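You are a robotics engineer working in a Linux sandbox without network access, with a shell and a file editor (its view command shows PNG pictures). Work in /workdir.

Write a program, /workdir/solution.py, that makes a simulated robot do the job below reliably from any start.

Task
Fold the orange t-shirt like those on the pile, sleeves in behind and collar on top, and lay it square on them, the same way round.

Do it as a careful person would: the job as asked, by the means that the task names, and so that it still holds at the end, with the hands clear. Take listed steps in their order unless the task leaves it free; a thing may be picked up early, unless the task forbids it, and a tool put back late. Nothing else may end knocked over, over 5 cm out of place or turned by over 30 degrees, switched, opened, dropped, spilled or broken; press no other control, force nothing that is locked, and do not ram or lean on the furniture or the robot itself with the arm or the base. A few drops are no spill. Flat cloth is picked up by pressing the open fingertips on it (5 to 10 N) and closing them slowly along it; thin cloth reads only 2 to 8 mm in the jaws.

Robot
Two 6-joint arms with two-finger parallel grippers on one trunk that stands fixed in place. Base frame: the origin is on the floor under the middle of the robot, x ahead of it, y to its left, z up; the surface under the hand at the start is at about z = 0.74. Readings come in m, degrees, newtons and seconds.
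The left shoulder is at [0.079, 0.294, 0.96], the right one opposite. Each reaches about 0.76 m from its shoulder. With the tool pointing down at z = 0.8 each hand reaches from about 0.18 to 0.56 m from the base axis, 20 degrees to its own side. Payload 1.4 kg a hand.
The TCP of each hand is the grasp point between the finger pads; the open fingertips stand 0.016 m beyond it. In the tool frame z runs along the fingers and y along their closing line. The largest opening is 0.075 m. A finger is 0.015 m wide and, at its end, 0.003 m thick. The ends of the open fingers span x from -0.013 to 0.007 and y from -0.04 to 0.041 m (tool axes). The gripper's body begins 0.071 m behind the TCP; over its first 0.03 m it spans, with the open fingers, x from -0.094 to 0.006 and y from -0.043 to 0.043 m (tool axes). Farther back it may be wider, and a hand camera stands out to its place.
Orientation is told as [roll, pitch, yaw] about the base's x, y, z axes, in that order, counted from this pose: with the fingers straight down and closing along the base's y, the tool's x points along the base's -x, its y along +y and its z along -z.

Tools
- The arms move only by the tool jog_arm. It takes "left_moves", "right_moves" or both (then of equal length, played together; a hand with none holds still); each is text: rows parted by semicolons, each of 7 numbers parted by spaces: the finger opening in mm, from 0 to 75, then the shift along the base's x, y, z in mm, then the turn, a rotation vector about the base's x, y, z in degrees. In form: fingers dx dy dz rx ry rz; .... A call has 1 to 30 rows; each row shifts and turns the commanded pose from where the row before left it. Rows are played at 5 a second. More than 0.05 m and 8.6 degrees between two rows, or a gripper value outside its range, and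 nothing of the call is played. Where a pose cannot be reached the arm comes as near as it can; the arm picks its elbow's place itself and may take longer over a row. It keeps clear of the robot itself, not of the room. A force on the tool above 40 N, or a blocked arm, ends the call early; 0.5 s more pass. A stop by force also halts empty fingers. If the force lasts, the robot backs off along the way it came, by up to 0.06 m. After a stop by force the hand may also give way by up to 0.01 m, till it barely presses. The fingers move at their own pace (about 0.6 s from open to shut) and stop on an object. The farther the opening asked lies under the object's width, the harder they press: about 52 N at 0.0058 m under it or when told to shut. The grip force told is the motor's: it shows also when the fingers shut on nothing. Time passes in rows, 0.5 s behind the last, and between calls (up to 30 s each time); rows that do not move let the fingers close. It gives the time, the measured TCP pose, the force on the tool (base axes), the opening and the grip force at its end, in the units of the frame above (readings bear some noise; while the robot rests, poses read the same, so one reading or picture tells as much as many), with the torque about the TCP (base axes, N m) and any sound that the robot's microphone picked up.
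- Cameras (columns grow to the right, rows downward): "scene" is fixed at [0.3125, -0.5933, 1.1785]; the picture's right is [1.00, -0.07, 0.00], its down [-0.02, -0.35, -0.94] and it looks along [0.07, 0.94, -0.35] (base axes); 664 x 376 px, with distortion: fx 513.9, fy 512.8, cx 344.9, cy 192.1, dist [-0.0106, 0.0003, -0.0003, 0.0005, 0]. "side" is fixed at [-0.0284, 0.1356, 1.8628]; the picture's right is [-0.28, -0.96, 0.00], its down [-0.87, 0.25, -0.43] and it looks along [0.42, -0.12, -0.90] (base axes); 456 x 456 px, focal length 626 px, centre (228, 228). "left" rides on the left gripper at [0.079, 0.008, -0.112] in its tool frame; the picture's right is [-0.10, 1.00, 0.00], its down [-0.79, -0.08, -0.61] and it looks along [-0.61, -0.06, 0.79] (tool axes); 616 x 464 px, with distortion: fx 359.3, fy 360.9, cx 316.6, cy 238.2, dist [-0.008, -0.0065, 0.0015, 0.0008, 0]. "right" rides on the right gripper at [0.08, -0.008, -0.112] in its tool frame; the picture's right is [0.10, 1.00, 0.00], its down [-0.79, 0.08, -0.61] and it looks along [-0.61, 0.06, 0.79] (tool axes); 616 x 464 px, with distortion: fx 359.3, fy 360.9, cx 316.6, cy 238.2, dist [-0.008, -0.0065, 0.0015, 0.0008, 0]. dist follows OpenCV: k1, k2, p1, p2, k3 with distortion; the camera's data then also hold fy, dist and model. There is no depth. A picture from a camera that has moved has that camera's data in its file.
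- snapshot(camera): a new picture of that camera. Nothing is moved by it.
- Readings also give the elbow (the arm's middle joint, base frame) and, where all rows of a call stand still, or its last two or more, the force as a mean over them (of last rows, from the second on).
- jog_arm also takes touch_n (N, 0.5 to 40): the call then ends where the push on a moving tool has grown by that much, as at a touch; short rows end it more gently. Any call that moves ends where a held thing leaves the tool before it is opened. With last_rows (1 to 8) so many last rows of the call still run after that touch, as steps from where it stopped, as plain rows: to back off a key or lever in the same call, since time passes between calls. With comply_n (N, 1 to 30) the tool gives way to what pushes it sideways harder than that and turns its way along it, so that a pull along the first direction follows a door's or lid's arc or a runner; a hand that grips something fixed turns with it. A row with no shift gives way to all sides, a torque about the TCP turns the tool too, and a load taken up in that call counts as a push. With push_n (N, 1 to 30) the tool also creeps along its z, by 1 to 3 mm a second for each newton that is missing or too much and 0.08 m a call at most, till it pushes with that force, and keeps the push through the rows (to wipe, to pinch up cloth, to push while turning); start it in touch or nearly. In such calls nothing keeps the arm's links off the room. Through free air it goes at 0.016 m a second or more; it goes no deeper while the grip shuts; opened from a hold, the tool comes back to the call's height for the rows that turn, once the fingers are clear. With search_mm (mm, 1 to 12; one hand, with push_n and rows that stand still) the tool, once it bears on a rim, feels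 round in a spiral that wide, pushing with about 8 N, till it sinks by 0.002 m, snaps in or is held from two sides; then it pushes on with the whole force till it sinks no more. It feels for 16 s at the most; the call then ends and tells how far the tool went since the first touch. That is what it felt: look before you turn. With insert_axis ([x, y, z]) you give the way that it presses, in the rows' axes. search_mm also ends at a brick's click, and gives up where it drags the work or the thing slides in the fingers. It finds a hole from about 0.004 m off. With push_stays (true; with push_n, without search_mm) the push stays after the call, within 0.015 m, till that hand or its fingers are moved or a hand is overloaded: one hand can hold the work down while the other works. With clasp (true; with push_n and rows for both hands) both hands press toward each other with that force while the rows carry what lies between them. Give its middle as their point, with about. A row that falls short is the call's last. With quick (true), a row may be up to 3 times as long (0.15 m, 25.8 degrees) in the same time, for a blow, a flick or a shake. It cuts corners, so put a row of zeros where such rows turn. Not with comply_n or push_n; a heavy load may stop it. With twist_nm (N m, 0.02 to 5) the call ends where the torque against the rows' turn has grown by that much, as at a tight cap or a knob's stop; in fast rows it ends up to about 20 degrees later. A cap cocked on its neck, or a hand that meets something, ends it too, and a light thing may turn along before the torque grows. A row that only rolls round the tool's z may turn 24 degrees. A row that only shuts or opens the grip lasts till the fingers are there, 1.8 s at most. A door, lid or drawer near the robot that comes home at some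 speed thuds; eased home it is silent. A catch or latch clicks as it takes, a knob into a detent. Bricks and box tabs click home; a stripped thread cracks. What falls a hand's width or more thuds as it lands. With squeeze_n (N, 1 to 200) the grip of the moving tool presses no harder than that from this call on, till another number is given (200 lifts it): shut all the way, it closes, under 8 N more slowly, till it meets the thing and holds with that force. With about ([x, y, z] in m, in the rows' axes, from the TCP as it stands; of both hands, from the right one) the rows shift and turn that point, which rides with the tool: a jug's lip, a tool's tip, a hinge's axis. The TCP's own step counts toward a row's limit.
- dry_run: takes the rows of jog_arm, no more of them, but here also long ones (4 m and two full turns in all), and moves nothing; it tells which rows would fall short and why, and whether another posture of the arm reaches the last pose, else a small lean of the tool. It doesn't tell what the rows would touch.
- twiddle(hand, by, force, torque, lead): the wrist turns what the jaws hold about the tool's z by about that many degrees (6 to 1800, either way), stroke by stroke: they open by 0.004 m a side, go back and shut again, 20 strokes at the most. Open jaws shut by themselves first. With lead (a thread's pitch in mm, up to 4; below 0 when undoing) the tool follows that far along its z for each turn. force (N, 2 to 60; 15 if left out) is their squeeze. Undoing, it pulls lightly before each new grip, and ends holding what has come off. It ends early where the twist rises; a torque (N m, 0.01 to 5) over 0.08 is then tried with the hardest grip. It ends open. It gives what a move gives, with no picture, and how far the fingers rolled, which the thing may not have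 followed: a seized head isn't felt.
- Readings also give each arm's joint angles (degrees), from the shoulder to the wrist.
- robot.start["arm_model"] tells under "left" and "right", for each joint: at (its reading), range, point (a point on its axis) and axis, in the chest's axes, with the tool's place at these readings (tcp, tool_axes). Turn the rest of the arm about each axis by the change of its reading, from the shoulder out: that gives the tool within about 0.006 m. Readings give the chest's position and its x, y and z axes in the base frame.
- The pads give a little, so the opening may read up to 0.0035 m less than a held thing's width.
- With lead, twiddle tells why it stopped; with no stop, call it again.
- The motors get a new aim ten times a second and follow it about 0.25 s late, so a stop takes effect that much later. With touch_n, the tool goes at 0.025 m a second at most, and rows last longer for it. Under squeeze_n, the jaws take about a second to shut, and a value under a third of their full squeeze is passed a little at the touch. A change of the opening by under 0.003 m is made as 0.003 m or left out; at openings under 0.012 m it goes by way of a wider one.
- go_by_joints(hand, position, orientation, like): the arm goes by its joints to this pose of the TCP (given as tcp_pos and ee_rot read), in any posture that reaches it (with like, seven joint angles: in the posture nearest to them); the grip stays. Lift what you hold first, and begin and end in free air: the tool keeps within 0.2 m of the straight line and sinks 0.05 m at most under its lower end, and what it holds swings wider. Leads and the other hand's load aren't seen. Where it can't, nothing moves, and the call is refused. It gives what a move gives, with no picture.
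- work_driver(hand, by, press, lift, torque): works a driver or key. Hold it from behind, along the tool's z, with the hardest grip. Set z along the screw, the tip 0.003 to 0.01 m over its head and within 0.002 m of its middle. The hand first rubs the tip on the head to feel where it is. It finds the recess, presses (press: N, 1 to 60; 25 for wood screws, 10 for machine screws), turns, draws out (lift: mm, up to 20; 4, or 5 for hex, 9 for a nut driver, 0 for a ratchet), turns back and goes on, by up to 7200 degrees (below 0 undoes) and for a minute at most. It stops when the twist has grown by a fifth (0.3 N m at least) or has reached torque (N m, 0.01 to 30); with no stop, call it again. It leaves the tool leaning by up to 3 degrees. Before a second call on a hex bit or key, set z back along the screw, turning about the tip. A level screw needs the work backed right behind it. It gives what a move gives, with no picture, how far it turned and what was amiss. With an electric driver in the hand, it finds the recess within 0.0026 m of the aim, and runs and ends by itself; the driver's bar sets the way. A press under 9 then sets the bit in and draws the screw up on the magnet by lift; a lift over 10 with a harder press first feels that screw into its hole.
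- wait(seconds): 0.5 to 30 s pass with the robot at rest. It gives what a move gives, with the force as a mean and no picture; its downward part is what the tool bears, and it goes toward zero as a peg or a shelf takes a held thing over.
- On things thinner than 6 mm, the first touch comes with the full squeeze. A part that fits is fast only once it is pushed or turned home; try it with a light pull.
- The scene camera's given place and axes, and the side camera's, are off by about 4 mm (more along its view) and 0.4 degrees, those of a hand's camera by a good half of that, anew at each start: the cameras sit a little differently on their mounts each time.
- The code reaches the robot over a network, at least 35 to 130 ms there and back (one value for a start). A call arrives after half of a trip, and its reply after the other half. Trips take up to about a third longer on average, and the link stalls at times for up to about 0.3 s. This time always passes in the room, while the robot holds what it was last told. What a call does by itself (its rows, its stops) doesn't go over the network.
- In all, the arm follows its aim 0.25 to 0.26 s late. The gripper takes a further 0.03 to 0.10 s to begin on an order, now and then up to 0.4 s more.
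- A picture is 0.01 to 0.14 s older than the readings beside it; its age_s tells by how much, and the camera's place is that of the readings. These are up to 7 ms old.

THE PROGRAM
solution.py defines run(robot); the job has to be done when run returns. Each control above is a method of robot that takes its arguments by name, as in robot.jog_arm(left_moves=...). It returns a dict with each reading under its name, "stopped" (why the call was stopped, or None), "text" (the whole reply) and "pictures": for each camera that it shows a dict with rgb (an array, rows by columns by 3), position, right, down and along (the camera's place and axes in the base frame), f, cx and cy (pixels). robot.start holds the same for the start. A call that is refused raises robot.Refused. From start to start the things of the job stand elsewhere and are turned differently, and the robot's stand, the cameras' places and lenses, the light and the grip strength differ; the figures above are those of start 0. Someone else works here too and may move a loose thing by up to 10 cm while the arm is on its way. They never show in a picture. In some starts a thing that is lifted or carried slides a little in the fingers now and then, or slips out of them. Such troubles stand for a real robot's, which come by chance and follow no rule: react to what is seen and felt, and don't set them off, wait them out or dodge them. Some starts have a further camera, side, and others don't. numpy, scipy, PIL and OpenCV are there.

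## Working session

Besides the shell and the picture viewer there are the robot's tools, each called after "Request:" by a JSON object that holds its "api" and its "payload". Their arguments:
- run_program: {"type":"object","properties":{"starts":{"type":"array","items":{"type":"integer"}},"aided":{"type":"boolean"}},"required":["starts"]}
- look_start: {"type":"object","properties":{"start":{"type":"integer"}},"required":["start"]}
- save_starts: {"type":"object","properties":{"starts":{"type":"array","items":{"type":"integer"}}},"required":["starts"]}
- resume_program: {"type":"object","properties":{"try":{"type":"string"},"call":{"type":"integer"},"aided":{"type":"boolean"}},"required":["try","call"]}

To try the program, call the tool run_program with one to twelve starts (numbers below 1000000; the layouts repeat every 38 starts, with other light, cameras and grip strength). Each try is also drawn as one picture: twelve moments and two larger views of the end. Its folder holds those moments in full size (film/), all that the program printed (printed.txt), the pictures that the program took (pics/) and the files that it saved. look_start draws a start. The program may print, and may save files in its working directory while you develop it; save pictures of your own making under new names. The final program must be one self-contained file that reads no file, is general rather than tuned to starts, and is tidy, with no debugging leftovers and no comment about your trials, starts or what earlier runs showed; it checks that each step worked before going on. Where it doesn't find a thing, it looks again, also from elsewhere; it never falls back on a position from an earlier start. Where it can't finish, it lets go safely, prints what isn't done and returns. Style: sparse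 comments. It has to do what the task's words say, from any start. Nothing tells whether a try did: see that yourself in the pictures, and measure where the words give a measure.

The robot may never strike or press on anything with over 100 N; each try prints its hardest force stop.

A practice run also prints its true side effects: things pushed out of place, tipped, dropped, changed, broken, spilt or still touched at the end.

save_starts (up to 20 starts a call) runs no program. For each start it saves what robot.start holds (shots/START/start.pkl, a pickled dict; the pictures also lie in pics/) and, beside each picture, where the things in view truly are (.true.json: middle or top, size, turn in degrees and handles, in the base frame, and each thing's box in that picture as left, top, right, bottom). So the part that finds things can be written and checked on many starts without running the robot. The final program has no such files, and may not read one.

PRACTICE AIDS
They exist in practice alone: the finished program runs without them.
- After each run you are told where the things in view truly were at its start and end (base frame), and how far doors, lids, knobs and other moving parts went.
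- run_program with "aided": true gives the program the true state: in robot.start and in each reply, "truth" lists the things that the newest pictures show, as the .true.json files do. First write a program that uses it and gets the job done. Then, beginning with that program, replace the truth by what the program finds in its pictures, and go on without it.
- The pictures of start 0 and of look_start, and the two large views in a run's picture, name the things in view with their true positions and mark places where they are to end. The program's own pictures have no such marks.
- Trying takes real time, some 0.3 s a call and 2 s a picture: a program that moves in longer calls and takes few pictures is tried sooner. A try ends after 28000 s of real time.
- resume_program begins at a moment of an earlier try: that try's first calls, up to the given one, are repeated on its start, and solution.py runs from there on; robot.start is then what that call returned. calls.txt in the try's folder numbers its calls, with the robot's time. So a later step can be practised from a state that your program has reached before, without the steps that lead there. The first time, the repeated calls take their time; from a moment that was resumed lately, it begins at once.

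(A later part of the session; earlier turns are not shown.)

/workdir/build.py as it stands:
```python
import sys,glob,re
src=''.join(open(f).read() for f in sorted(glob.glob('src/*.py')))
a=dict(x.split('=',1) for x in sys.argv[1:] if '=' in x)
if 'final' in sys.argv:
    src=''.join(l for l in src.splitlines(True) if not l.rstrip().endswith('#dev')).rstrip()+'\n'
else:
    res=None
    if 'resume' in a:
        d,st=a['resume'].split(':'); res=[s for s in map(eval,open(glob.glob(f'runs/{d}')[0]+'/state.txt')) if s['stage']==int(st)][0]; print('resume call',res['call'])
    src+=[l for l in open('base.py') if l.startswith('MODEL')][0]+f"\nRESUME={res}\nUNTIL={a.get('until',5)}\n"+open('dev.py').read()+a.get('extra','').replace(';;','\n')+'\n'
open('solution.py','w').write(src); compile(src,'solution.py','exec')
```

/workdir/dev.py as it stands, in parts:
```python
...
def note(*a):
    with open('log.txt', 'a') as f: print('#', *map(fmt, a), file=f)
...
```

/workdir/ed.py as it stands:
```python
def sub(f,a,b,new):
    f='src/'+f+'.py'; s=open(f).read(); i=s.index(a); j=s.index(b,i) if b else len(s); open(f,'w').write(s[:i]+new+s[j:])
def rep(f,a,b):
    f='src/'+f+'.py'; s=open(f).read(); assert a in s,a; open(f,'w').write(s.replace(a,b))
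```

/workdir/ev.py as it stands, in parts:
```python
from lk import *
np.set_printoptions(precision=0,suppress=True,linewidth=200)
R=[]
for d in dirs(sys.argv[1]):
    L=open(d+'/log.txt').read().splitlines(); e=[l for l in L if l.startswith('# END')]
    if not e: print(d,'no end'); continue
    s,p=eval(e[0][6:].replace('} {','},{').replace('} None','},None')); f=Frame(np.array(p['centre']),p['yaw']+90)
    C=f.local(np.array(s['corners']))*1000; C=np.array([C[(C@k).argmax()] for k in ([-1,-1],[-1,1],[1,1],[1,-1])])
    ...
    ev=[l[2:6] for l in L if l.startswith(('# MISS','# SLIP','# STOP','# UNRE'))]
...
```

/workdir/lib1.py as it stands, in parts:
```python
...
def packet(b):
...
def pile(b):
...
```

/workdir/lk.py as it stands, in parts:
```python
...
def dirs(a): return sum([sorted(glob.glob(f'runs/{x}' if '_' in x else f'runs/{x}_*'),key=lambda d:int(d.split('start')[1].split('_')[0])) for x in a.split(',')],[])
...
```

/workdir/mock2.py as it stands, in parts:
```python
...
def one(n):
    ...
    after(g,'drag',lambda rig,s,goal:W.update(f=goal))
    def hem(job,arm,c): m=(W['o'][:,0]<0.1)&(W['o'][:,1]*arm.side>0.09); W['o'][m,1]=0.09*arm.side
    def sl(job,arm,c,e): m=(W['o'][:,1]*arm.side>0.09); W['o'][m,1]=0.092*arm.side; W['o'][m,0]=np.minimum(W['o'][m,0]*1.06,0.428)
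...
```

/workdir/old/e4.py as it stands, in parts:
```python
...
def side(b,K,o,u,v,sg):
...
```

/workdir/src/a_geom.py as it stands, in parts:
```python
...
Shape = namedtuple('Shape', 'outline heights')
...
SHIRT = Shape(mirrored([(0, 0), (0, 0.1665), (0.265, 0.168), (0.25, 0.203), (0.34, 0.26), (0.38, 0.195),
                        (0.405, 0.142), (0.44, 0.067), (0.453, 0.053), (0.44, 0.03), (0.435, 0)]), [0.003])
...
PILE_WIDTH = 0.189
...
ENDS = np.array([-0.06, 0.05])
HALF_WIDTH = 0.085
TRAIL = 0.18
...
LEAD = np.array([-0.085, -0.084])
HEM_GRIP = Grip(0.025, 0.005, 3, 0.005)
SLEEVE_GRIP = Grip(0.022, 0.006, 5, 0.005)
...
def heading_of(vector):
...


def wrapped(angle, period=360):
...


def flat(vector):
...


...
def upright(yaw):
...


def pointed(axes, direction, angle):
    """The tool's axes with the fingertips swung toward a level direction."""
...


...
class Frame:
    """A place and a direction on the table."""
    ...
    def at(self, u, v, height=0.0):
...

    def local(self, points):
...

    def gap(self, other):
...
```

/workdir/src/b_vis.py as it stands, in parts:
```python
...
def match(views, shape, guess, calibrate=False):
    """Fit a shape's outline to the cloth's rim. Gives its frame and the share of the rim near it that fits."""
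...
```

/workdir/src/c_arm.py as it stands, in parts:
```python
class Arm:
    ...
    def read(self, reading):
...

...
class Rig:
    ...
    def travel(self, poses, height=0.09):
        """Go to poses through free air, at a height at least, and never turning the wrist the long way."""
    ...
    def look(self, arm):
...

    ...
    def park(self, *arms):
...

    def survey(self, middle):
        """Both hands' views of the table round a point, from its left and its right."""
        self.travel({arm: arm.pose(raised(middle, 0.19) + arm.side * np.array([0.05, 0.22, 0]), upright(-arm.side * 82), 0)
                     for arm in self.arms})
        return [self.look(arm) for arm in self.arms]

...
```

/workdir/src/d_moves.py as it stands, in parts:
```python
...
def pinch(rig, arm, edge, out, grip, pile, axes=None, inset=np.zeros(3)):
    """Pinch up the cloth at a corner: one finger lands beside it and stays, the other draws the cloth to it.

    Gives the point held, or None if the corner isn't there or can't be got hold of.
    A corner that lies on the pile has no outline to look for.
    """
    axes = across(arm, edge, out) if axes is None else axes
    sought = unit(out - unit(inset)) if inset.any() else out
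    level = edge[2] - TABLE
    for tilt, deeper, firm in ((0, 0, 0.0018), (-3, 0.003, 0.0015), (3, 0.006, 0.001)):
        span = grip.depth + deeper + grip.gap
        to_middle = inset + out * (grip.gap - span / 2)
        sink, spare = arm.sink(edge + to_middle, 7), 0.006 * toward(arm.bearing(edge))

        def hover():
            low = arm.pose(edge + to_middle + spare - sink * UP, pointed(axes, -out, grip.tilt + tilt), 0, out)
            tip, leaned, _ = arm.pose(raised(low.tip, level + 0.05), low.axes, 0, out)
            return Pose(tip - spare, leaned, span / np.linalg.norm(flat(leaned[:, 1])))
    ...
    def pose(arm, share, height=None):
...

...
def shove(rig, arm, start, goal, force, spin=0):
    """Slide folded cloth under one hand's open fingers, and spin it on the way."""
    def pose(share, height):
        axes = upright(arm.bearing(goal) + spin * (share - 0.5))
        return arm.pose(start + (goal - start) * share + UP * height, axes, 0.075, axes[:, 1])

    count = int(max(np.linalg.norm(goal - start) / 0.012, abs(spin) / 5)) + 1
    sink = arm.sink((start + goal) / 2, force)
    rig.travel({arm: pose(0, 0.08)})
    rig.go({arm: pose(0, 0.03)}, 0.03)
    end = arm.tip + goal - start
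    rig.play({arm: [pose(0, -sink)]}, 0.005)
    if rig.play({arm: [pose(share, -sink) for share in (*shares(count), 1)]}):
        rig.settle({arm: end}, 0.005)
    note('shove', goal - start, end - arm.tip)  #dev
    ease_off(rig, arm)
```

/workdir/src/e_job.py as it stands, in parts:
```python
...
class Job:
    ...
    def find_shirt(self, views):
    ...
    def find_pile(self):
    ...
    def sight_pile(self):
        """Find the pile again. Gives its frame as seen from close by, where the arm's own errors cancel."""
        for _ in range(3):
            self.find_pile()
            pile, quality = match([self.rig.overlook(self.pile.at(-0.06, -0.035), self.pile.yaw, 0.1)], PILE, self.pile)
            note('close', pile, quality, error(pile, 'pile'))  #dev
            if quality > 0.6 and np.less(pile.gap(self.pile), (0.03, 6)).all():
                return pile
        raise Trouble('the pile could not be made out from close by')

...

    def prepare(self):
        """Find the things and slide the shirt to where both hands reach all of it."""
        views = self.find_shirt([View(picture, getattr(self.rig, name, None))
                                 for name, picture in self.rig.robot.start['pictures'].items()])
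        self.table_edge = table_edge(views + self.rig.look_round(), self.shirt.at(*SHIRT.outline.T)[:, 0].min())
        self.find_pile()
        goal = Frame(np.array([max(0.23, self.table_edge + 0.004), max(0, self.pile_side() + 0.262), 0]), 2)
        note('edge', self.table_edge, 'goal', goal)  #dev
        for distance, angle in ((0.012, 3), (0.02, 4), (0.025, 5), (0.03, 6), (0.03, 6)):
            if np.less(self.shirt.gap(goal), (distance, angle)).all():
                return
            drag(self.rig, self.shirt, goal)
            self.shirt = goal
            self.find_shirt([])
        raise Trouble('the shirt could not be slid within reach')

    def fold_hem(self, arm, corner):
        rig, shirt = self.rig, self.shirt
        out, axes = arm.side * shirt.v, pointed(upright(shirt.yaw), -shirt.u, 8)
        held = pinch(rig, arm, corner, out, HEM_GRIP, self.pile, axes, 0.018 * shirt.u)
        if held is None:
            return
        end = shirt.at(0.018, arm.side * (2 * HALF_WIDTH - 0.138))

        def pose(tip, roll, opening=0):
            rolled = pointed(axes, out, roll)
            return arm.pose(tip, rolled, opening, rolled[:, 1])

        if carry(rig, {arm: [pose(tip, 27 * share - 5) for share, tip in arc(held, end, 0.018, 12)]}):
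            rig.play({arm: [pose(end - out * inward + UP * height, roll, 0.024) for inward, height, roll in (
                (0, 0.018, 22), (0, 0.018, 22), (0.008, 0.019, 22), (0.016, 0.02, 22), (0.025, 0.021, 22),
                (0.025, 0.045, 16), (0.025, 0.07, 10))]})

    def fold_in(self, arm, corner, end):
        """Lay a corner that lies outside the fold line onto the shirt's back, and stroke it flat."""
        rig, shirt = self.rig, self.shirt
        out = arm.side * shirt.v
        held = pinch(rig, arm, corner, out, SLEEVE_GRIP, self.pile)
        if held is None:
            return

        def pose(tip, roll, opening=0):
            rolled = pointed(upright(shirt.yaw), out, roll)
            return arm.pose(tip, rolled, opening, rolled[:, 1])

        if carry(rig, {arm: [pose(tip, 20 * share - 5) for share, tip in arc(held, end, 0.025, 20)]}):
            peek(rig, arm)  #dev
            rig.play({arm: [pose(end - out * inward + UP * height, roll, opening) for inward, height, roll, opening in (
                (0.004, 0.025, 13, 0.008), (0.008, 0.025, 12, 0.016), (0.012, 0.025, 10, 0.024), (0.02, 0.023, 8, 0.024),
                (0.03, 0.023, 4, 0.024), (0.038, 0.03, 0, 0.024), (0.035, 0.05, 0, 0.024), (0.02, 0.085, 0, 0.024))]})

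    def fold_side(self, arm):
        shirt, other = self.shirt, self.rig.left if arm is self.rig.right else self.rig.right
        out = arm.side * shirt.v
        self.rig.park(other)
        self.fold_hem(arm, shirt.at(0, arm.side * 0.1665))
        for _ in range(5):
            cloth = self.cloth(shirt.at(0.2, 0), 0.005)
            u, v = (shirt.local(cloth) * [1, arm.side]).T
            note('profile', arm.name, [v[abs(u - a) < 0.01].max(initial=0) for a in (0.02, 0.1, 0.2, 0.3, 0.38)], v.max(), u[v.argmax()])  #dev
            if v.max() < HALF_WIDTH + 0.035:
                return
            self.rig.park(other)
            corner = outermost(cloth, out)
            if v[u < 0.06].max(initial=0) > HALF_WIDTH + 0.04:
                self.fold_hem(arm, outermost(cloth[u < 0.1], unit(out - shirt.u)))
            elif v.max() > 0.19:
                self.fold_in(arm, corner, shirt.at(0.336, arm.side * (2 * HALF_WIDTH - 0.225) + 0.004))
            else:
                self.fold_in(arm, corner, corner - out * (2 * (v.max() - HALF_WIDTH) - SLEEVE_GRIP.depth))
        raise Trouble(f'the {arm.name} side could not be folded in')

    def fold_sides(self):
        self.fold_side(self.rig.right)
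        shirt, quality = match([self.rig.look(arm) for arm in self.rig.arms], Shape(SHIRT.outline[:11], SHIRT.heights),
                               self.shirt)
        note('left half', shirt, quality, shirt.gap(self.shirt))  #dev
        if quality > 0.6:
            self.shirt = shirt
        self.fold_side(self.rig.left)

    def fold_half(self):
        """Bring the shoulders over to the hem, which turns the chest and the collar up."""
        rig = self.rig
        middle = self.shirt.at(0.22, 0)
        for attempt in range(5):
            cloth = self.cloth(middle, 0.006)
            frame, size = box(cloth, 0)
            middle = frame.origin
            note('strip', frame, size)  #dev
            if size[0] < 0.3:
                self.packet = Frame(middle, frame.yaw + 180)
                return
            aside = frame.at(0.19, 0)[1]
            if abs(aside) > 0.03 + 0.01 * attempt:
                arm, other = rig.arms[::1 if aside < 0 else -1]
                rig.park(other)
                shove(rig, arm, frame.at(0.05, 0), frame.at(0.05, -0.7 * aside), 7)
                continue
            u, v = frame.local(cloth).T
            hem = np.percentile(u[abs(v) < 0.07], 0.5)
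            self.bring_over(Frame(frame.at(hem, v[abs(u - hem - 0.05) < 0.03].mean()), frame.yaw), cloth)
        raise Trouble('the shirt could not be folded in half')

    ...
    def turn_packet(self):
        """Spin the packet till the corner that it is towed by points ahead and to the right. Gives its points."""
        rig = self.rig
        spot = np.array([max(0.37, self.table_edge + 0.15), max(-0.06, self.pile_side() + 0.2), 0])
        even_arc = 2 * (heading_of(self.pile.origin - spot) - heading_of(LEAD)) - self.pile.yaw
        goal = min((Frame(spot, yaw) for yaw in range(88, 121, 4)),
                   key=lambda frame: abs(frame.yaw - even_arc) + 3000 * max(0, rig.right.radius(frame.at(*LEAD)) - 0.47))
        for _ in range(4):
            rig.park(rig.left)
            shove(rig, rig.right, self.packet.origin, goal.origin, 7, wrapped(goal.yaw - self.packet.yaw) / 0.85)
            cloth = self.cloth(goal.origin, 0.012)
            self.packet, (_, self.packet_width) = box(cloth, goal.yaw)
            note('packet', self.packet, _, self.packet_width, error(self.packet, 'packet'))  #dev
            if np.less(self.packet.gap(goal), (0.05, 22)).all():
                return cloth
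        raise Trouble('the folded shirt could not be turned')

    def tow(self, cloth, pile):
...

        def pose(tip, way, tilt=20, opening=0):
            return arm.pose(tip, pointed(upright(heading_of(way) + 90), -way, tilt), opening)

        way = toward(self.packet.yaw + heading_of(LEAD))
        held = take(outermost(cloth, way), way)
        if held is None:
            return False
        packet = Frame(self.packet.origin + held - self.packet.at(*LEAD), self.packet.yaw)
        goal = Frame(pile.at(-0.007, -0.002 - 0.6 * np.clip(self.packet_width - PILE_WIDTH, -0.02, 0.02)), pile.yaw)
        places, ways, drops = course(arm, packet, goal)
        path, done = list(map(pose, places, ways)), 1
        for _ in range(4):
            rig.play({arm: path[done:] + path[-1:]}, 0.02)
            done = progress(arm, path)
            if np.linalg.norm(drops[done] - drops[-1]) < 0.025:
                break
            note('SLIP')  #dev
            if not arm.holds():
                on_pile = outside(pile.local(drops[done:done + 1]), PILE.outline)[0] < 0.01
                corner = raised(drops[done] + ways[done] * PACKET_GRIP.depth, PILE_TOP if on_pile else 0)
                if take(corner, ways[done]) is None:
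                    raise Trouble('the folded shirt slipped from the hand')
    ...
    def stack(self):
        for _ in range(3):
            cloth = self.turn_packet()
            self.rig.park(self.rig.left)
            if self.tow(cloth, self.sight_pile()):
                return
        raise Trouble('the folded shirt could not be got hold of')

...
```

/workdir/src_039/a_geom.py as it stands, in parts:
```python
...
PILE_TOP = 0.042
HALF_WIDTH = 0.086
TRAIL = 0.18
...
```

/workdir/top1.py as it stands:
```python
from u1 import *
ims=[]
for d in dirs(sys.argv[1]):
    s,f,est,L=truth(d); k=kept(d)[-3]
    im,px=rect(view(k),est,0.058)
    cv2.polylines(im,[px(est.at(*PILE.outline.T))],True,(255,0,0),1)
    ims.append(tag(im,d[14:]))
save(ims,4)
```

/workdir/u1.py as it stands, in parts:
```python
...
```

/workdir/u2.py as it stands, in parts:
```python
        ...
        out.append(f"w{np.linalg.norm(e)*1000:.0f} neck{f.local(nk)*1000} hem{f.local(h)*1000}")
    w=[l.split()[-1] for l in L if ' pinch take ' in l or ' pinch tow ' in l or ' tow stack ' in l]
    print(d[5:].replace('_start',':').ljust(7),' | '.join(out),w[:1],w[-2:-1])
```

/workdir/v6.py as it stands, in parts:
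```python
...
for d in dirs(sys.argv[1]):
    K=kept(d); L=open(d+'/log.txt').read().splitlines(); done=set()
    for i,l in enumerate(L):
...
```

View /workdir/tmp/s.png

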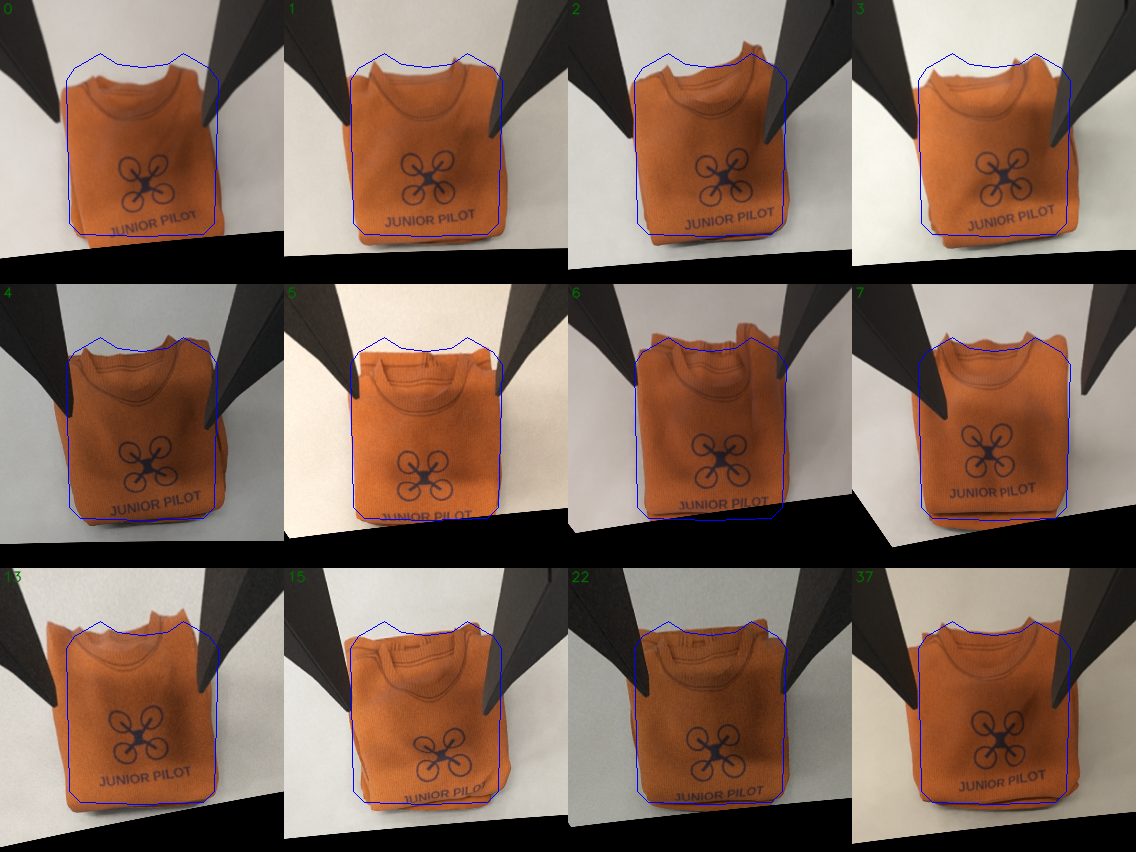

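```bash
cd /workdir && cat > v7.py <<'E'
from lk import *
import re
np.set_printoptions(precision=1,suppress=True,linewidth=200)
X=[]
for d in dirs(sys.argv[1]):
    A=open(d+'/log.txt').read().splitlines(); L=[l[2:] for l in A if l.startswith('#')]
    E=[l for l in L if l.startswith('edges')]
    if not E: continue
    num=lambda s:np.array(re.findall(r'-?\d+\.?\d*',s),float)
    t=num(E[0][E[0].index('TRUE'):]); c,C,pile=t[:2],t[2:10].reshape(4,2),t[10:]
    near=np.degrees(np.arctan2(C[0,0]-C[1,0],C[1,1]-C[0,1])); side=np.degrees(np.arctan2(*(C[2]+C[3]-C[0]-C[1])[::-1]))
    pk=num([l for l in L if l.startswith('packet')][-1]); cl=num([l for l in L if l.startswith('close')][-1])
    h=num([l for l in A if ' pinch take ' in l][-1].split('[')[1])[:3]; f=Frame(np.r_[pk[:2],0],pk[2]); lead=f.local(h)*1000
    e=[l for l in A if ' tow ' in l and not ' pinch ' in l]; endl=e[-2]; p=num(endl.split('[')[1])[:3]+num(endl.split('[')[2])[:3]/1000; P=Frame(np.r_[pile[:2],0],pile[2]); pe=P.local(p)*1000
    X.append(((near+side)/2,*c,near,side,pk[2]-pile[2],pile[2],pk[3]*1000,pk[4]*1000,*lead,heading_of(lead),*cl[-3:],*pe,*C[0],pile[0]*1000,pile[1]*1000,d[5:].replace('_start',':')))
names='yaw cu cv near side turn pyaw L W lu lv lh eu ev eyaw hu hv NRu NRv px py'.split(); print(' '*7,*[f'{n:>4}' for n in names])
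if len(sys.argv)>2:
    for x in X: print(x[-1].ljust(7),*[f'{v:4.0f}' for v in x[:-1]])
A=np.array([x[:-1] for x in X]); print('mean   ',*[f'{v:4.0f}' for v in A.mean(0)]); print('sd     ',*[f'{v:4.0f}' for v in A.std(0)])
for i in range(3): print('corr',names[i][:2],*[f'{v:4.0f}' for v in np.corrcoef(A.T)[i]*100])
import pickle; pickle.dump((names,A),open('tmp/A.pkl','wb'))
import itertools
for i in range(3):
    best=[]
    for k in (1,2,3):
        r=[]
        for S in itertools.combinations([5,6,7,8,9,10,11,15,16,19,20],k):
            M=np.c_[np.ones(len(A)),A[:,S]-A[:,S].mean(0)]; co=np.linalg.lstsq(M,A[:,i],rcond=None)[0]; H=np.diag(M@np.linalg.pinv(M)); r.append((((A[:,i]-M@co)/(1-H)).std().round(2),[names[s] for s in S],co[1:].round(2).tolist()))
        print(names[i],*sorted(r)[:2])
E
python3 v7.py 045,046,047 1 | tail -28
```

```text
046:32    -1    4   -5    0   -2   76   26  209  197  -80  -72 -138    6    4    0  -78  -78  -92  -94  429 -522
046:36     6    2   14    6    5   90   -2  210  210  -82  -68 -141    0  -13    1  -84  -97  -82  -90  384 -465
047:0     12  -30    4   11   13  159  -28  205  187  -63  -76 -130    0    4    3  -86  -84 -107  -95  419 -393
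047:1      6  -15    5    6    7  132  -15  206  189  -77  -74 -136    2   -0    2  -84  -90 -102  -92  421 -300
047:2      8  -14    3   10    6  112   -5  203  184  -71  -60 -140    4  -12    2  -85  -97  -97  -86  468 -493
047:3     10  -18    1    9   12   96    2  213  192  -77  -56 -144    1   -6    1  -89  -92 -100  -93  403 -506
047:4      8  -11   -2    8    7  106   -1  203  194  -80  -60 -143   10   -7    2  -78  -99  -94  -96  452 -438
047:5      2  -18  -20    1    3  130    1  216  184  -81  -60 -143    9   11    1  -81  -73 -108 -103  470 -453
047:6      2   -1   -7    3    0  130  -24  221  174  -82  -60 -144   12   -7    1  -80  -85  -90  -92  511 -570
047:7      2    3  -10    3    1   84   15  216  176  -86  -56 -147    6   -2    1  -82  -81  -92  -92  501 -569
047:13     7  -14    9    6    8   94   11  219  176  -96  -59 -148    3    2    2  -83  -79 -101  -87  470 -344
047:15    10   -5   -7   10   10  130  -21  228  178  -82  -45 -151    4   -9   -0  -85  -91  -86  -96  377 -415
047:22     4   -7    0    1    7  106    0  219  182  -86  -61 -144    5   -9    2  -86  -91  -98  -90  506 -468
047:37     8   -8    5    8    8  107   -9  210  203  -75  -77 -134    5   -2    2  -82  -99  -85 -102  452 -299
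mean       5   -6    3    5    5   98    2  213  192  -80  -66 -141    4   -4    1  -81  -89  -92  -91  430 -442
sd         4    9   11    4    4   21   13    8   11    6    8    5    3    6    1    4    6    8    8   49   63
corr ya  100  -35  -12   97   96   14  -42   22  -42   -8   38  -30  -37  -16   11  -41  -46   18  -32  -39   25
corr cu  -35  100   24  -23  -45  -58   29   25   30  -48   -3  -22    6  -52  -46   36  -23   78   34  -12  -21
corr cv  -12   24  100  -12  -10  -12   -3  -30   72    7  -62   47  -22  -37   -9    6  -17   27   81  -14   12
yaw (np.float64(3.69), ['hv'], [-0.28]) (np.float64(3.82), ['px'], [-0.03])
yaw (np.float64(3.15), ['W', 'hv'], [-0.17, -0.32]) (np.float64(3.4), ['W', 'px'], [-0.16, -0.04])
yaw (np.float64(3.01), ['W', 'hv', 'px'], [-0.18, -0.26, -0.02]) (np.float64(3.03), ['W', 'hu', 'px'], [-0.13, -0.43, -0.04])
cu (np.float64(7.66), ['turn'], [-0.24]) (np.float64(8.57), ['lu'], [-0.67])
cu (np.float64(7.36), ['turn', 'lu'], [-0.2, -0.47]) (np.float64(7.46), ['W', 'lu'], [0.36, -0.85])
cu (np.float64(6.92), ['turn', 'W', 'lu'], [-0.15, 0.27, -0.65]) (np.float64(6.99), ['turn', 'W', 'lh'], [-0.17, 0.4, -0.91])
cv (np.float64(8.24), ['W'], [0.7]) (np.float64(9.35), ['lv'], [-0.91])
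cv (np.float64(8.17), ['W', 'lv'], [0.55, -0.31]) (np.float64(8.22), ['pyaw', 'W'], [-0.15, 0.73])
cv (np.float64(8.23), ['W', 'lu', 'lv'], [0.54, -0.36, -0.45]) (np.float64(8.23), ['W', 'lv', 'hu'], [0.55, -0.35, -0.34])
```

```bash
cd /workdir && grep -h '^# hover' runs/0[34]*/log.txt | awk '{gsub(/[\[\]]/,""); if ($4>0.015||$3<0.7) print}' | head; grep -B3 -A6 SLIP runs/045_start28/log.txt | cut -c1-130; cat > p.py <<'E'
from ed import *
rep('a_geom', "HALF_WIDTH = 0.085", "HALF_WIDTH = 0.086")
rep('d_moves', "((0, 0, 0.0018), (-3, 0.003, 0.0015), (3, 0.006, 0.001))", "((0, 0, 0.0017), (-3, 0.003, 0.0013), (3, 0.006, 0.001))")
rep('d_moves', "one finger lands beside it and stays, the other draws the cloth to it.", "one finger pins it, the other lands beside it and sweeps the edge up.")
sub('e_job', "        packet = Frame(self.packet.origin + held", "        places, ways, drops", """        packet = Frame(self.packet.origin + held - self.packet.at(*LEAD), self.packet.yaw)
        # The packet lags behind the turn, and where it comes to lie depends on where it is held.
        swing = wrapped(packet.yaw - pile.yaw)
        onward = np.clip(0.5 * self.packet.local(held)[0] + 0.022 + 0.00015 * swing, -0.012, 0.012)
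        aside = np.clip(0.6 * (PILE_WIDTH - self.packet_width), -0.012, 0.012) - 0.002
        goal = Frame(pile.at(onward, aside), pile.yaw - 0.055 * swing)
""")
rep('e_job', """    def prepare(self):
        \"\"\"Find the things and slide the shirt to where both hands reach all of it.\"\"\"
""", """    def prepare(self):
""")
rep('e_job', """        self.find_pile()
        goal = Frame(np.array([max(0.23""", """        self.find_pile()
        self.place_shirt()

    def place_shirt(self):
        \"\"\"Slide the shirt to where both hands reach all of it.\"\"\"
        goal = Frame(np.array([max(0.23""")
rep('e_job', """    def fold_hem(self, arm, corner):
        rig, shirt = self.rig, self.shirt
        out, axes = arm.side * shirt.v, pointed(upright(shirt.yaw), -shirt.u, 8)
        held = pinch(rig, arm, corner, out, HEM_GRIP, self.pile, axes, 0.018 * shirt.u)
        if held is None:
            return
""", """    def fold_hem(self, arm, corner=None):
        \"\"\"Lay a corner of the hem onto the shirt's back. False if that corner wasn't got hold of.\"\"\"
        rig, shirt = self.rig, self.shirt
        corner = shirt.at(*SHIRT.outline[1] * [1, arm.side]) if corner is None else corner
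        out, axes = arm.side * shirt.v, pointed(upright(shirt.yaw), -shirt.u, 8)
        rig.make_room(arm)
        held = pinch(rig, arm, corner, out, HEM_GRIP, self.pile, axes, 0.018 * shirt.u)
        if held is None:
            return False
""")
rep('e_job', """                (0.025, 0.045, 16), (0.025, 0.07, 10))]})
""", """                (0.025, 0.045, 16), (0.025, 0.07, 10))]})
        return True
""")
rep('e_job', """        out = arm.side * shirt.v
        held = pinch(rig, arm, corner, out, SLEEVE_GRIP""", """        out = arm.side * shirt.v
        rig.make_room(arm)
        held = pinch(rig, arm, corner, out, SLEEVE_GRIP""")
rep('e_job', "onto the shirt's back, and stroke it flat.", "onto the shirt's back.")
rep('e_job', """        shirt, other = self.shirt, self.rig.left if arm is self.rig.right else self.rig.right
        out = arm.side * shirt.v
        self.rig.park(other)
        self.fold_hem(arm, shirt.at(0, arm.side * 0.1665))
""", """        \"\"\"Fold in whatever still lies outside the fold line on one side.\"\"\"
        shirt, out = self.shirt, arm.side * self.shirt.v
""")
rep('e_job', "            self.rig.park(other)\n            corner = outermost", "            corner = outermost")
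sub('e_job', "    def fold_sides(self):", "\n    def fold_half", '''    def fold_sides(self):
        right, left = self.rig.arms
        for _ in range(3):
            if self.fold_hem(right):
                break
            self.find_shirt([])
            self.place_shirt()
        self.fold_side(right)
        left_half = Shape(SHIRT.outline[:11], SHIRT.heights)
        shirt, quality = match([self.rig.look(right), self.rig.look(left)], left_half, self.shirt)
        note('left half', shirt, quality, shirt.gap(self.shirt))  #dev
        if quality > 0.6:
            self.shirt = shirt
        self.fold_hem(left)
        self.fold_side(left)
''')
rep('e_job', """                arm, other = rig.arms[::1 if aside < 0 else -1]
                rig.park(other)
                shove(rig, arm, frame""", """                shove(rig, rig.right if aside < 0 else rig.left, frame""")
rep('e_job', "            rig.park(rig.left)\n            shove(", "            shove(")
rep('e_job', "            self.rig.park(self.rig.left)\n", "            self.rig.make_room(self.rig.right)\n")
rep('d_moves', "    rig.travel({arm: pose(0, 0.08)})", "    rig.make_room(arm)\n    rig.travel({arm: pose(0, 0.08)})")
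rep('c_arm', """    def survey(self""", """    def make_room(self, arm):
        self.park(self.left if arm is self.right else self.right)

    def survey(self""")
E
python3 p.py; python3 build.py; sed -i 's/def hem(job,arm,c):/def hem(job,arm,c=None):/' mock2.py; python3 mock2.py 8 9 10 11 12 14 18 20 23 24 27 33 | grep -v camera | tail -20; python3 -c "print([n+38*53 for n in (8,9,10,11,12,14,18,20,23,24,27,33)])"
```

```text
# hover 0.938 0.016 1.541
# hover 0.808 0.025 0.643
# hover 0.970 0.016 0.584
58 85.9 pinch fold_hem l [0.246 0.132 0.732] err [ 0  2 10] [-6  8  0] F [0 3 8] w 0.0022
59 86.7 pinch fold_hem l [0.250 0.133 0.740] err [-4  1  3] [-5  8  0] F [-2  3  2] w 0.0022
60 89.8 carry fold_hem l [0.246 0.029 0.758] err [ 1 -3  3] [20  7  3] F [-3  5  1] w 0.0011
# SLIP
61 91.7 let_go carry l [0.246 0.029 0.758] err [ 2 -3  4] [21  7  3] F [-1  0  0] w 0.0241
62 93.2 go let_go l [0.246 0.029 0.818] err [ -2   3 -11] [23  9  4] F [ 0  0 -1] w 0.0241
63 96.6 travel survey r [0.378 -0.225 0.930] err [-3 -2 -1] [ 0  0 81] F [-5 -2 -2] w 0.0
63 96.6 travel survey l [0.478 0.215 0.930] err [-1  0  3] [  1   0 -80] F [-7  3 -2] w 0.0
# profile left [0.097 0.097 0.108 0.234 0.167] 0.234 0.293
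66 99.4 travel park r [0.320 -0.360 0.930] err [ 1 -1 -2] [ 0  1 31] F [ 4 -1  1] w 0.0
8 sim 215 calls 135 pics 50 cpu 4 []
9 sim 208 calls 134 pics 50 cpu 4 []
10 sim 209 calls 134 pics 50 cpu 4 []
11 sim 210 calls 134 pics 50 cpu 4 []
12 sim 209 calls 134 pics 50 cpu 4 []
14 sim 209 calls 134 pics 50 cpu 4 []
18 sim 209 calls 132 pics 49 cpu 4 []
20 sim 212 calls 134 pics 50 cpu 4 []
23 sim 209 calls 134 pics 50 cpu 4 []
24 sim 213 calls 134 pics 50 cpu 4 []
27 sim 210 calls 134 pics 50 cpu 4 []
33 sim 210 calls 134 pics 50 cpu 4 []
[2022, 2023, 2024, 2025, 2026, 2028, 2032, 2034, 2037, 2038, 2041, 2047]
```

Request:
{"api": "run_program", "payload": {"starts": [2022,2023,2024,2025,2026,2028,2032,2034,2037,2038,2041,2047], "aided": true}}

```text
start 2022: the program ran to its end; ended at 256 s after 170 calls; force stops 0; side effects: none; picture: runs/048_start2022/film.png
truly, at the start (base frame, m): orange t-shirt middle [0.487, 0.027, 0.742], its own corners (two of the hem, then the upper outer ends) [[0.33, -0.211, 0.742], [0.211, 0.1, 0.742], [0.503, 0.303, 0.743], [0.684, -0.168, 0.743]], the middle of its top edge [0.676, 0.1, 0.742], 100% lying open; folded orange t-shirt middle [0.48, -0.455, 0.771], turned -118.0 degrees; folded orange t-shirt middle [0.489, -0.451, 0.75], turned -121.0 degrees
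truly, at the end (base frame, m): orange t-shirt middle [0.5, -0.454, 0.793], its own corners (two of the hem, then the upper outer ends) [[0.579, -0.525, 0.788], [0.563, -0.541, 0.792], [0.529, -0.45, 0.792], [0.501, -0.488, 0.793]], the middle of its top edge [0.577, -0.494, 0.798], 29% lying open; folded orange t-shirt middle [0.48, -0.455, 0.771], turned -118.0 degrees; folded orange t-shirt middle [0.489, -0.451, 0.75], turned -121.0 degrees

start 2023: the program ran to its end; ended at 293 s after 193 calls; force stops 0; side effects: none; picture: runs/048_start2023/film.png
truly, at the start (base frame, m): orange t-shirt middle [0.513, -0.02, 0.742], its own corners (two of the hem, then the upper outer ends) [[0.257, -0.146, 0.742], [0.312, 0.183, 0.742], [0.668, 0.21, 0.743], [0.584, -0.288, 0.743]], the middle of its top edge [0.713, -0.054, 0.742], 100% lying open; folded orange t-shirt middle [0.421, -0.48, 0.771], turned -71.0 degrees; folded orange t-shirt middle [0.429, -0.47, 0.75], turned -74.0 degrees
truly, at the end (base frame, m): orange t-shirt middle [0.392, -0.479, 0.793], its own corners (two of the hem, then the upper outer ends) [[0.464, -0.411, 0.791], [0.466, -0.452, 0.79], [0.371, -0.456, 0.787], [0.436, -0.502, 0.795]], the middle of its top edge [0.499, -0.443, 0.786], 28% lying open; folded orange t-shirt middle [0.421, -0.48, 0.771], turned -71.0 degrees; folded orange t-shirt middle [0.429, -0.47, 0.75], turned -74.0 degrees

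start 2024: the program ran to its end; ended at 275 s after 176 calls; force stops 0; side effects: none; picture: runs/048_start2024/film.png
truly, at the start (base frame, m): orange t-shirt middle [0.503, -0.06, 0.742], its own corners (two of the hem, then the upper outer ends) [[0.246, -0.184, 0.742], [0.304, 0.144, 0.742], [0.66, 0.169, 0.743], [0.572, -0.329, 0.743]], the middle of its top edge [0.703, -0.095, 0.742], 100% lying open; folded orange t-shirt middle [0.492, -0.498, 0.771], turned -66.0 degrees; folded orange t-shirt middle [0.499, -0.492, 0.75], turned -68.0 degrees
truly, at the end (base frame, m): orange t-shirt middle [0.476, -0.5, 0.793], its own corners (two of the hem, then the upper outer ends) [[0.563, -0.438, 0.797], [0.575, -0.469, 0.791], [0.465, -0.439, 0.791], [0.524, -0.531, 0.796]], the middle of its top edge [0.568, -0.464, 0.792], 26% lying open; folded orange t-shirt middle [0.492, -0.499, 0.771], turned -66.0 degrees; folded orange t-shirt middle [0.499, -0.492, 0.75], turned -68.0 degrees

start 2025: the program ran to its end; ended at 234 s after 154 calls; force stops 0; side effects: none; picture: runs/048_start2025/film.png
truly, at the start (base frame, m): orange t-shirt middle [0.531, 0.111, 0.742], its own corners (two of the hem, then the upper outer ends) [[0.354, -0.113, 0.742], [0.263, 0.207, 0.742], [0.572, 0.385, 0.743], [0.71, -0.101, 0.743]], the middle of its top edge [0.726, 0.166, 0.742], 100% lying open; folded orange t-shirt middle [0.474, -0.38, 0.771], turned -112.0 degrees; folded orange t-shirt middle [0.483, -0.376, 0.75], turned -115.0 degrees
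truly, at the end (base frame, m): orange t-shirt middle [0.48, -0.383, 0.794], its own corners (two of the hem, then the upper outer ends) [[0.586, -0.437, 0.792], [0.567, -0.442, 0.792], [0.497, -0.383, 0.788], [0.492, -0.433, 0.795]], the middle of its top edge [0.571, -0.408, 0.793], 28% lying open; folded orange t-shirt middle [0.474, -0.38, 0.771], turned -112.0 degrees; folded orange t-shirt middle [0.483, -0.376, 0.75], turned -115.0 degrees

start 2026: the program ran to its end; ended at 237 s after 153 calls; force stops 0; side effects: none; picture: runs/048_start2026/film.png
truly, at the start (base frame, m): orange t-shirt middle [0.483, -0.022, 0.742], its own corners (two of the hem, then the upper outer ends) [[0.258, -0.197, 0.742], [0.245, 0.135, 0.742], [0.588, 0.235, 0.743], [0.606, -0.269, 0.741]], the middle of its top edge [0.686, -0.014, 0.742], 100% lying open; folded orange t-shirt middle [0.491, -0.496, 0.771], turned -88.0 degrees; folded orange t-shirt middle [0.501, -0.49, 0.75], turned -90.0 degrees
truly, at the end (base frame, m): orange t-shirt middle [0.487, -0.503, 0.794], its own corners (two of the hem, then the upper outer ends) [[0.595, -0.496, 0.791], [0.588, -0.519, 0.791], [0.489, -0.463, 0.793], [0.509, -0.533, 0.795]], the middle of its top edge [0.591, -0.502, 0.793], 27% lying open; folded orange t-shirt middle [0.491, -0.496, 0.771], turned -88.0 degrees; folded orange t-shirt middle [0.501, -0.49, 0.75], turned -90.0 degrees

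start 2028: the program ran to its end; ended at 238 s after 154 calls; force stops 0; side effects: none; picture: runs/048_start2028/film.png
truly, at the start (base frame, m): orange t-shirt middle [0.456, -0.115, 0.742], its own corners (two of the hem, then the upper outer ends) [[0.226, -0.283, 0.742], [0.223, 0.05, 0.742], [0.569, 0.138, 0.743], [0.573, -0.366, 0.743]], the middle of its top edge [0.659, -0.114, 0.742], 100% lying open; folded orange t-shirt middle [0.435, -0.554, 0.771], turned -66.0 degrees; folded orange t-shirt middle [0.442, -0.547, 0.75], turned -69.0 degrees
truly, at the end (base frame, m): orange t-shirt middle [0.421, -0.56, 0.793], its own corners (two of the hem, then the upper outer ends) [[0.497, -0.488, 0.79], [0.516, -0.532, 0.79], [0.415, -0.541, 0.786], [0.466, -0.591, 0.795]], the middle of its top edge [0.513, -0.505, 0.789], 28% lying open; folded orange t-shirt middle [0.442, -0.547, 0.75], turned -69.0 degrees

start 2032: the program ran to its end; ended at 234 s after 155 calls; force stops 0; side effects: none; picture: runs/048_start2032/film.png
truly, at the start (base frame, m): orange t-shirt middle [0.534, -0.068, 0.742], its own corners (two of the hem, then the upper outer ends) [[0.303, -0.236, 0.742], [0.302, 0.097, 0.742], [0.648, 0.185, 0.743], [0.65, -0.32, 0.743]], the middle of its top edge [0.737, -0.067, 0.742], 100% lying open; folded orange t-shirt middle [0.45, -0.458, 0.771], turned -93.0 degrees; folded orange t-shirt middle [0.46, -0.458, 0.75], turned -95.0 degrees
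truly, at the end (base frame, m): orange t-shirt middle [0.452, -0.455, 0.794], its own corners (two of the hem, then the upper outer ends) [[0.563, -0.453, 0.792], [0.553, -0.479, 0.791], [0.473, -0.45, 0.786], [0.472, -0.506, 0.795]], the middle of its top edge [0.55, -0.457, 0.796], 27% lying open; folded orange t-shirt middle [0.45, -0.458, 0.771], turned -93.0 degrees; folded orange t-shirt middle [0.46, -0.458, 0.75], turned -95.0 degrees

start 2034: the program ran to its end; ended at 236 s after 154 calls; force stops 0; side effects: none; picture: runs/048_start2034/film.png
truly, at the start (base frame, m): orange t-shirt middle [0.457, -0.118, 0.742], its own corners (two of the hem, then the upper outer ends) [[0.2, -0.242, 0.742], [0.258, 0.086, 0.742], [0.614, 0.111, 0.743], [0.527, -0.386, 0.743]], the middle of its top edge [0.657, -0.153, 0.742], 100% lying open
truly, at the end (base frame, m): orange t-shirt middle [0.426, -0.556, 0.794], its own corners (two of the hem, then the upper outer ends) [[0.528, -0.591, 0.786], [0.516, -0.6, 0.792], [0.427, -0.562, 0.787], [0.443, -0.616, 0.795]], the middle of its top edge [0.528, -0.579, 0.793], 25% lying open; folded orange t-shirt middle [0.416, -0.551, 0.771], turned -102.0 degrees; folded orange t-shirt middle [0.426, -0.553, 0.75], turned -105.0 degrees

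start 2037: the program ran to its end; ended at 233 s after 156 calls; force stops 0; side effects: none; picture: runs/048_start2037/film.png
truly, at the start (base frame, m): orange t-shirt middle [0.528, -0.036, 0.742], its own corners (two of the hem, then the upper outer ends) [[0.306, -0.215, 0.742], [0.288, 0.118, 0.742], [0.628, 0.222, 0.743], [0.657, -0.281, 0.743]], the middle of its top edge [0.731, -0.024, 0.742], 100% lying open; folded orange t-shirt middle [0.408, -0.416, 0.771], turned -103.0 degrees; folded orange t-shirt middle [0.418, -0.416, 0.75], turned -106.0 degrees
truly, at the end (base frame, m): orange t-shirt middle [0.407, -0.411, 0.794], its own corners (two of the hem, then the upper outer ends) [[0.503, -0.429, 0.79], [0.494, -0.44, 0.794], [0.419, -0.377, 0.79], [0.419, -0.454, 0.796]], the middle of its top edge [0.514, -0.439, 0.79], 27% lying open; folded orange t-shirt middle [0.408, -0.416, 0.771], turned -103.0 degrees; folded orange t-shirt middle [0.418, -0.416, 0.75], turned -106.0 degrees

start 2038: the program ran to its end; ended at 250 s after 165 calls; force stops 0; side effects: none; picture: runs/048_start2038/film.png
truly, at the start (base frame, m): orange t-shirt middle [0.531, -0.07, 0.742], its own corners (two of the hem, then the upper outer ends) [[0.321, -0.263, 0.742], [0.281, 0.067, 0.742], [0.615, 0.194, 0.743], [0.675, -0.307, 0.743]], the middle of its top edge [0.732, -0.046, 0.742], 100% lying open; folded orange t-shirt middle [0.447, -0.489, 0.771], turned -109.0 degrees; folded orange t-shirt middle [0.456, -0.487, 0.75], turned -111.0 degrees
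truly, at the end (base frame, m): orange t-shirt middle [0.439, -0.485, 0.793], its own corners (two of the hem, then the upper outer ends) [[0.556, -0.489, 0.791], [0.533, -0.538, 0.796], [0.464, -0.483, 0.786], [0.425, -0.523, 0.795]], the middle of its top edge [0.53, -0.532, 0.795], 30% lying open; folded orange t-shirt middle [0.447, -0.489, 0.771], turned -109.0 degrees; folded orange t-shirt middle [0.456, -0.487, 0.75], turned -111.0 degrees

start 2041: the program ran to its end; ended at 252 s after 166 calls; force stops 0; side effects: none; picture: runs/048_start2041/film.png
truly, at the start (base frame, m): orange t-shirt middle [0.435, -0.018, 0.742], its own corners (two of the hem, then the upper outer ends) [[0.243, -0.228, 0.742], [0.174, 0.097, 0.742], [0.495, 0.253, 0.743], [0.599, -0.241, 0.743]], the middle of its top edge [0.633, 0.024, 0.742], 100% lying open; folded orange t-shirt middle [0.297, -0.485, 0.771], turned -86.0 degrees; folded orange t-shirt middle [0.309, -0.479, 0.75], turned -89.0 degrees
truly, at the end (base frame, m): orange t-shirt middle [0.277, -0.489, 0.794], its own corners (two of the hem, then the upper outer ends) [[0.381, -0.468, 0.797], [0.368, -0.475, 0.796], [0.284, -0.461, 0.79], [0.305, -0.537, 0.797]], the middle of its top edge [0.383, -0.479, 0.797], 26% lying open; folded orange t-shirt middle [0.297, -0.485, 0.771], turned -86.0 degrees; folded orange t-shirt middle [0.309, -0.479, 0.75], turned -89.0 degrees

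start 2047: the program ran to its end; ended at 265 s after 169 calls; force stops 0; side effects: none; picture: runs/048_start2047/film.png
truly, at the start (base frame, m): orange t-shirt middle [0.484, -0.109, 0.742], its own corners (two of the hem, then the upper outer ends) [[0.225, -0.228, 0.742], [0.288, 0.098, 0.742], [0.645, 0.117, 0.743], [0.549, -0.379, 0.743]], the middle of its top edge [0.683, -0.148, 0.742], 100% lying open; folded orange t-shirt middle [0.428, -0.599, 0.771], turned -75.0 degrees; folded orange t-shirt middle [0.437, -0.587, 0.75], turned -77.0 degrees
truly, at the end (base frame, m): orange t-shirt middle [0.427, -0.601, 0.793], its own corners (two of the hem, then the upper outer ends) [[0.518, -0.561, 0.791], [0.524, -0.598, 0.791], [0.427, -0.563, 0.79], [0.469, -0.622, 0.795]], the middle of its top edge [0.53, -0.566, 0.79], 28% lying open; folded orange t-shirt middle [0.428, -0.599, 0.771], turned -75.0 degrees; folded orange t-shirt middle [0.437, -0.587, 0.75], turned -77.0 degrees
```

```bash
cd /workdir && cat > evs.sh <<'E'
for d in runs/$1_*; do grep -B1 -E '^# (STOP|SLIP|MISS)' $d/log.txt | grep -v -E '^--|AIM|# SLIP|# MISS' | sed "s/hand out of reach, approached as far as the arm can//; s/^/${d:14} /" | cut -c1-120; done; cat runs/$1_*/printed.txt
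E
python3 ev.py 048; python3 v7.py 048 1 | head -15; bash evs.sh 048; python3 top1.py 048
```

```text
2022 c [17. 10.] NR [-94. -61.] NL [-52. 110.] FL [146.  46.] FR [ 106. -104.] neck [104.  11.] yaw -14 -15 top 42 pe  [12.5 -1.2 -1.4]
2023 c [-27.  10.] NR [-113.  -89.] NL [-131.   94.] FL [ 65. 115.] FR [ 82. -61.] neck [86. 10.] yaw 5 7 top 32 pe  [9.  6.2 0.6]
2024 c [-15.   6.] NR [-107.  -89.] NL [-117.   83.] FL [95. 97.] FR [ 99. -70.] neck [84.  1.] yaw 4 5 top 34 pe  [4.9 1.8 2.4]
2025 c [ 7. -1.] NR [-88. -80.] NL [-85.  81.] FL [135.  61.] FR [113. -96.] neck [100.  10.] yaw -1 -5 top 33 pe  [ 4.6 -5.9  1.9]
2026 c [-4. -7.] NR [-105.  -85.] NL [-93.  84.] FL [117.  65.] FR [  95. -100.] neck [100.  -9.] yaw -4 -5 top 37 pe  [ 4.7 -2.1  1.2]
2028 c [-24.  -5.] NR [-107. -107.] NL [-122.   77.] FL [ 76. 103.] FR [ 93. -78.] neck [81. 14.] yaw 4 8 top 35 pe  [-1.8 -3.1  0.4]
2032 c [2. 3.] NR [-97. -82.] NL [-94.  90.] FL [124.  81.] FR [113. -84.] neck [100.   6.] yaw -1 -2 top 32 pe  [7.7 1.1 1. ]
2034 c [11. -3.] NR [-93. -72.] NL [-78.  86.] FL [130.  59.] FR [ 105. -101.] neck [115.  -4.] yaw -6 -8 top 35 pe  [ 6.2 -2.   1.9]
2037 c [-2.  5.] NR [-99. -84.] NL [-95.  97.] FL [112.  78.] FR [100. -82.] neck [108.   1.] yaw -1 -2 top 34 pe  [ 4.1 -3.4  0.5]
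2038 c [-9.  1.] NR [-108.  -79.] NL [-99.  90.] FL [112. 103.] FR [  76. -102.] neck [ 92. -14.] yaw -3 -1 top 35 pe  [ 3.6 -3.6  0.3]
2041 c [-20.  -3.] NR [-113.  -87.] NL [-120.   66.] FL [85. 89.] FR [ 87. -84.] neck [86. -0.] yaw 2 4 top 39 pe  [5.3 6.6 0.8]
2047 c [-1. -2.] NR [-97. -82.] NL [-95.  86.] FL [ 92. 102.] FR [ 97. -92.] neck [107.   5.] yaw -1 1 top 34 pe  [4.6 1.3 1. ]
mean [  -6.    1. -102.  -83.  -98.   87.  108.   83.   97.  -88.   97.    3.   -1.   -1.]
sd   [13.  5.  8. 10. 21. 10. 24. 21. 11. 13. 11.  8.  5.  6.]
         yaw   cu   cv near side turn pyaw    L    W   lu   lv   lh   eu   ev eyaw   hu   hv  NRu  NRv   px   py
048:2022  -14   13   -8  -15  -13  142  -28  220  181  -85  -58 -146   12   -1   -1  -82  -69  -98  -74  480 -455
048:2023    7  -27   16    7    8   76   19  215  179  -75  -67 -138    9    6    1  -83  -71 -110  -87  421 -480
048:2024    4  -18   13    4    5   70   24  217  178  -73  -72 -135    5    2    2  -86  -75 -108  -83  492 -498
048:2025   -3    6    0   -1   -5  136  -22  221  185  -83  -65 -142    5   -6    2  -86  -80  -88  -79  474 -380
048:2026   -4   -4   -6   -4   -5  109    2  217  187  -88  -66 -143    5   -2    1  -93  -78 -105  -85  491 -496
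048:2028    3  -15    0    2    5   66   24  214  190  -79  -68 -139   -2   -3    0  -97  -83 -103  -97  435 -554
048:2032   -1    1    3   -1   -2  125   -3  210  189  -72  -74 -134    8    1    1  -80  -75  -96  -82  450 -458
048:2034   -7   10   -2   -6   -8  134  -12  201  185  -69  -71 -134    6   -2    2  -80  -75  -93  -71  416 -551
048:2037   -2   -2    4   -1   -2  114  -13  211  185  -79  -63 -142    4   -3    0  -89  -77  -98  -84  408 -416
048:2038   -0   -8    7   -2    2  128  -19  218  183  -85  -57 -146    4   -4    0  -92  -75 -106  -77  447 -489
048:2041    3  -20   -2    2    4   88    4  229  172  -86  -57 -146    5    7    1  -93  -66 -113  -87  297 -485
048:2047   -3   -8  -21   -2   -3   88   15  218  184  -78  -57 -143    5    1    1  -89  -78 -105  -96  428 -599
mean      -1   -6    0   -2   -1  106   -1  216  183  -79  -65 -141    5   -0    1  -87  -75 -102  -84  437 -488
sd         5   12    9    5    6   26   18    7    5    6    6    4    3    4    1    5    5    7    8   51   58
```

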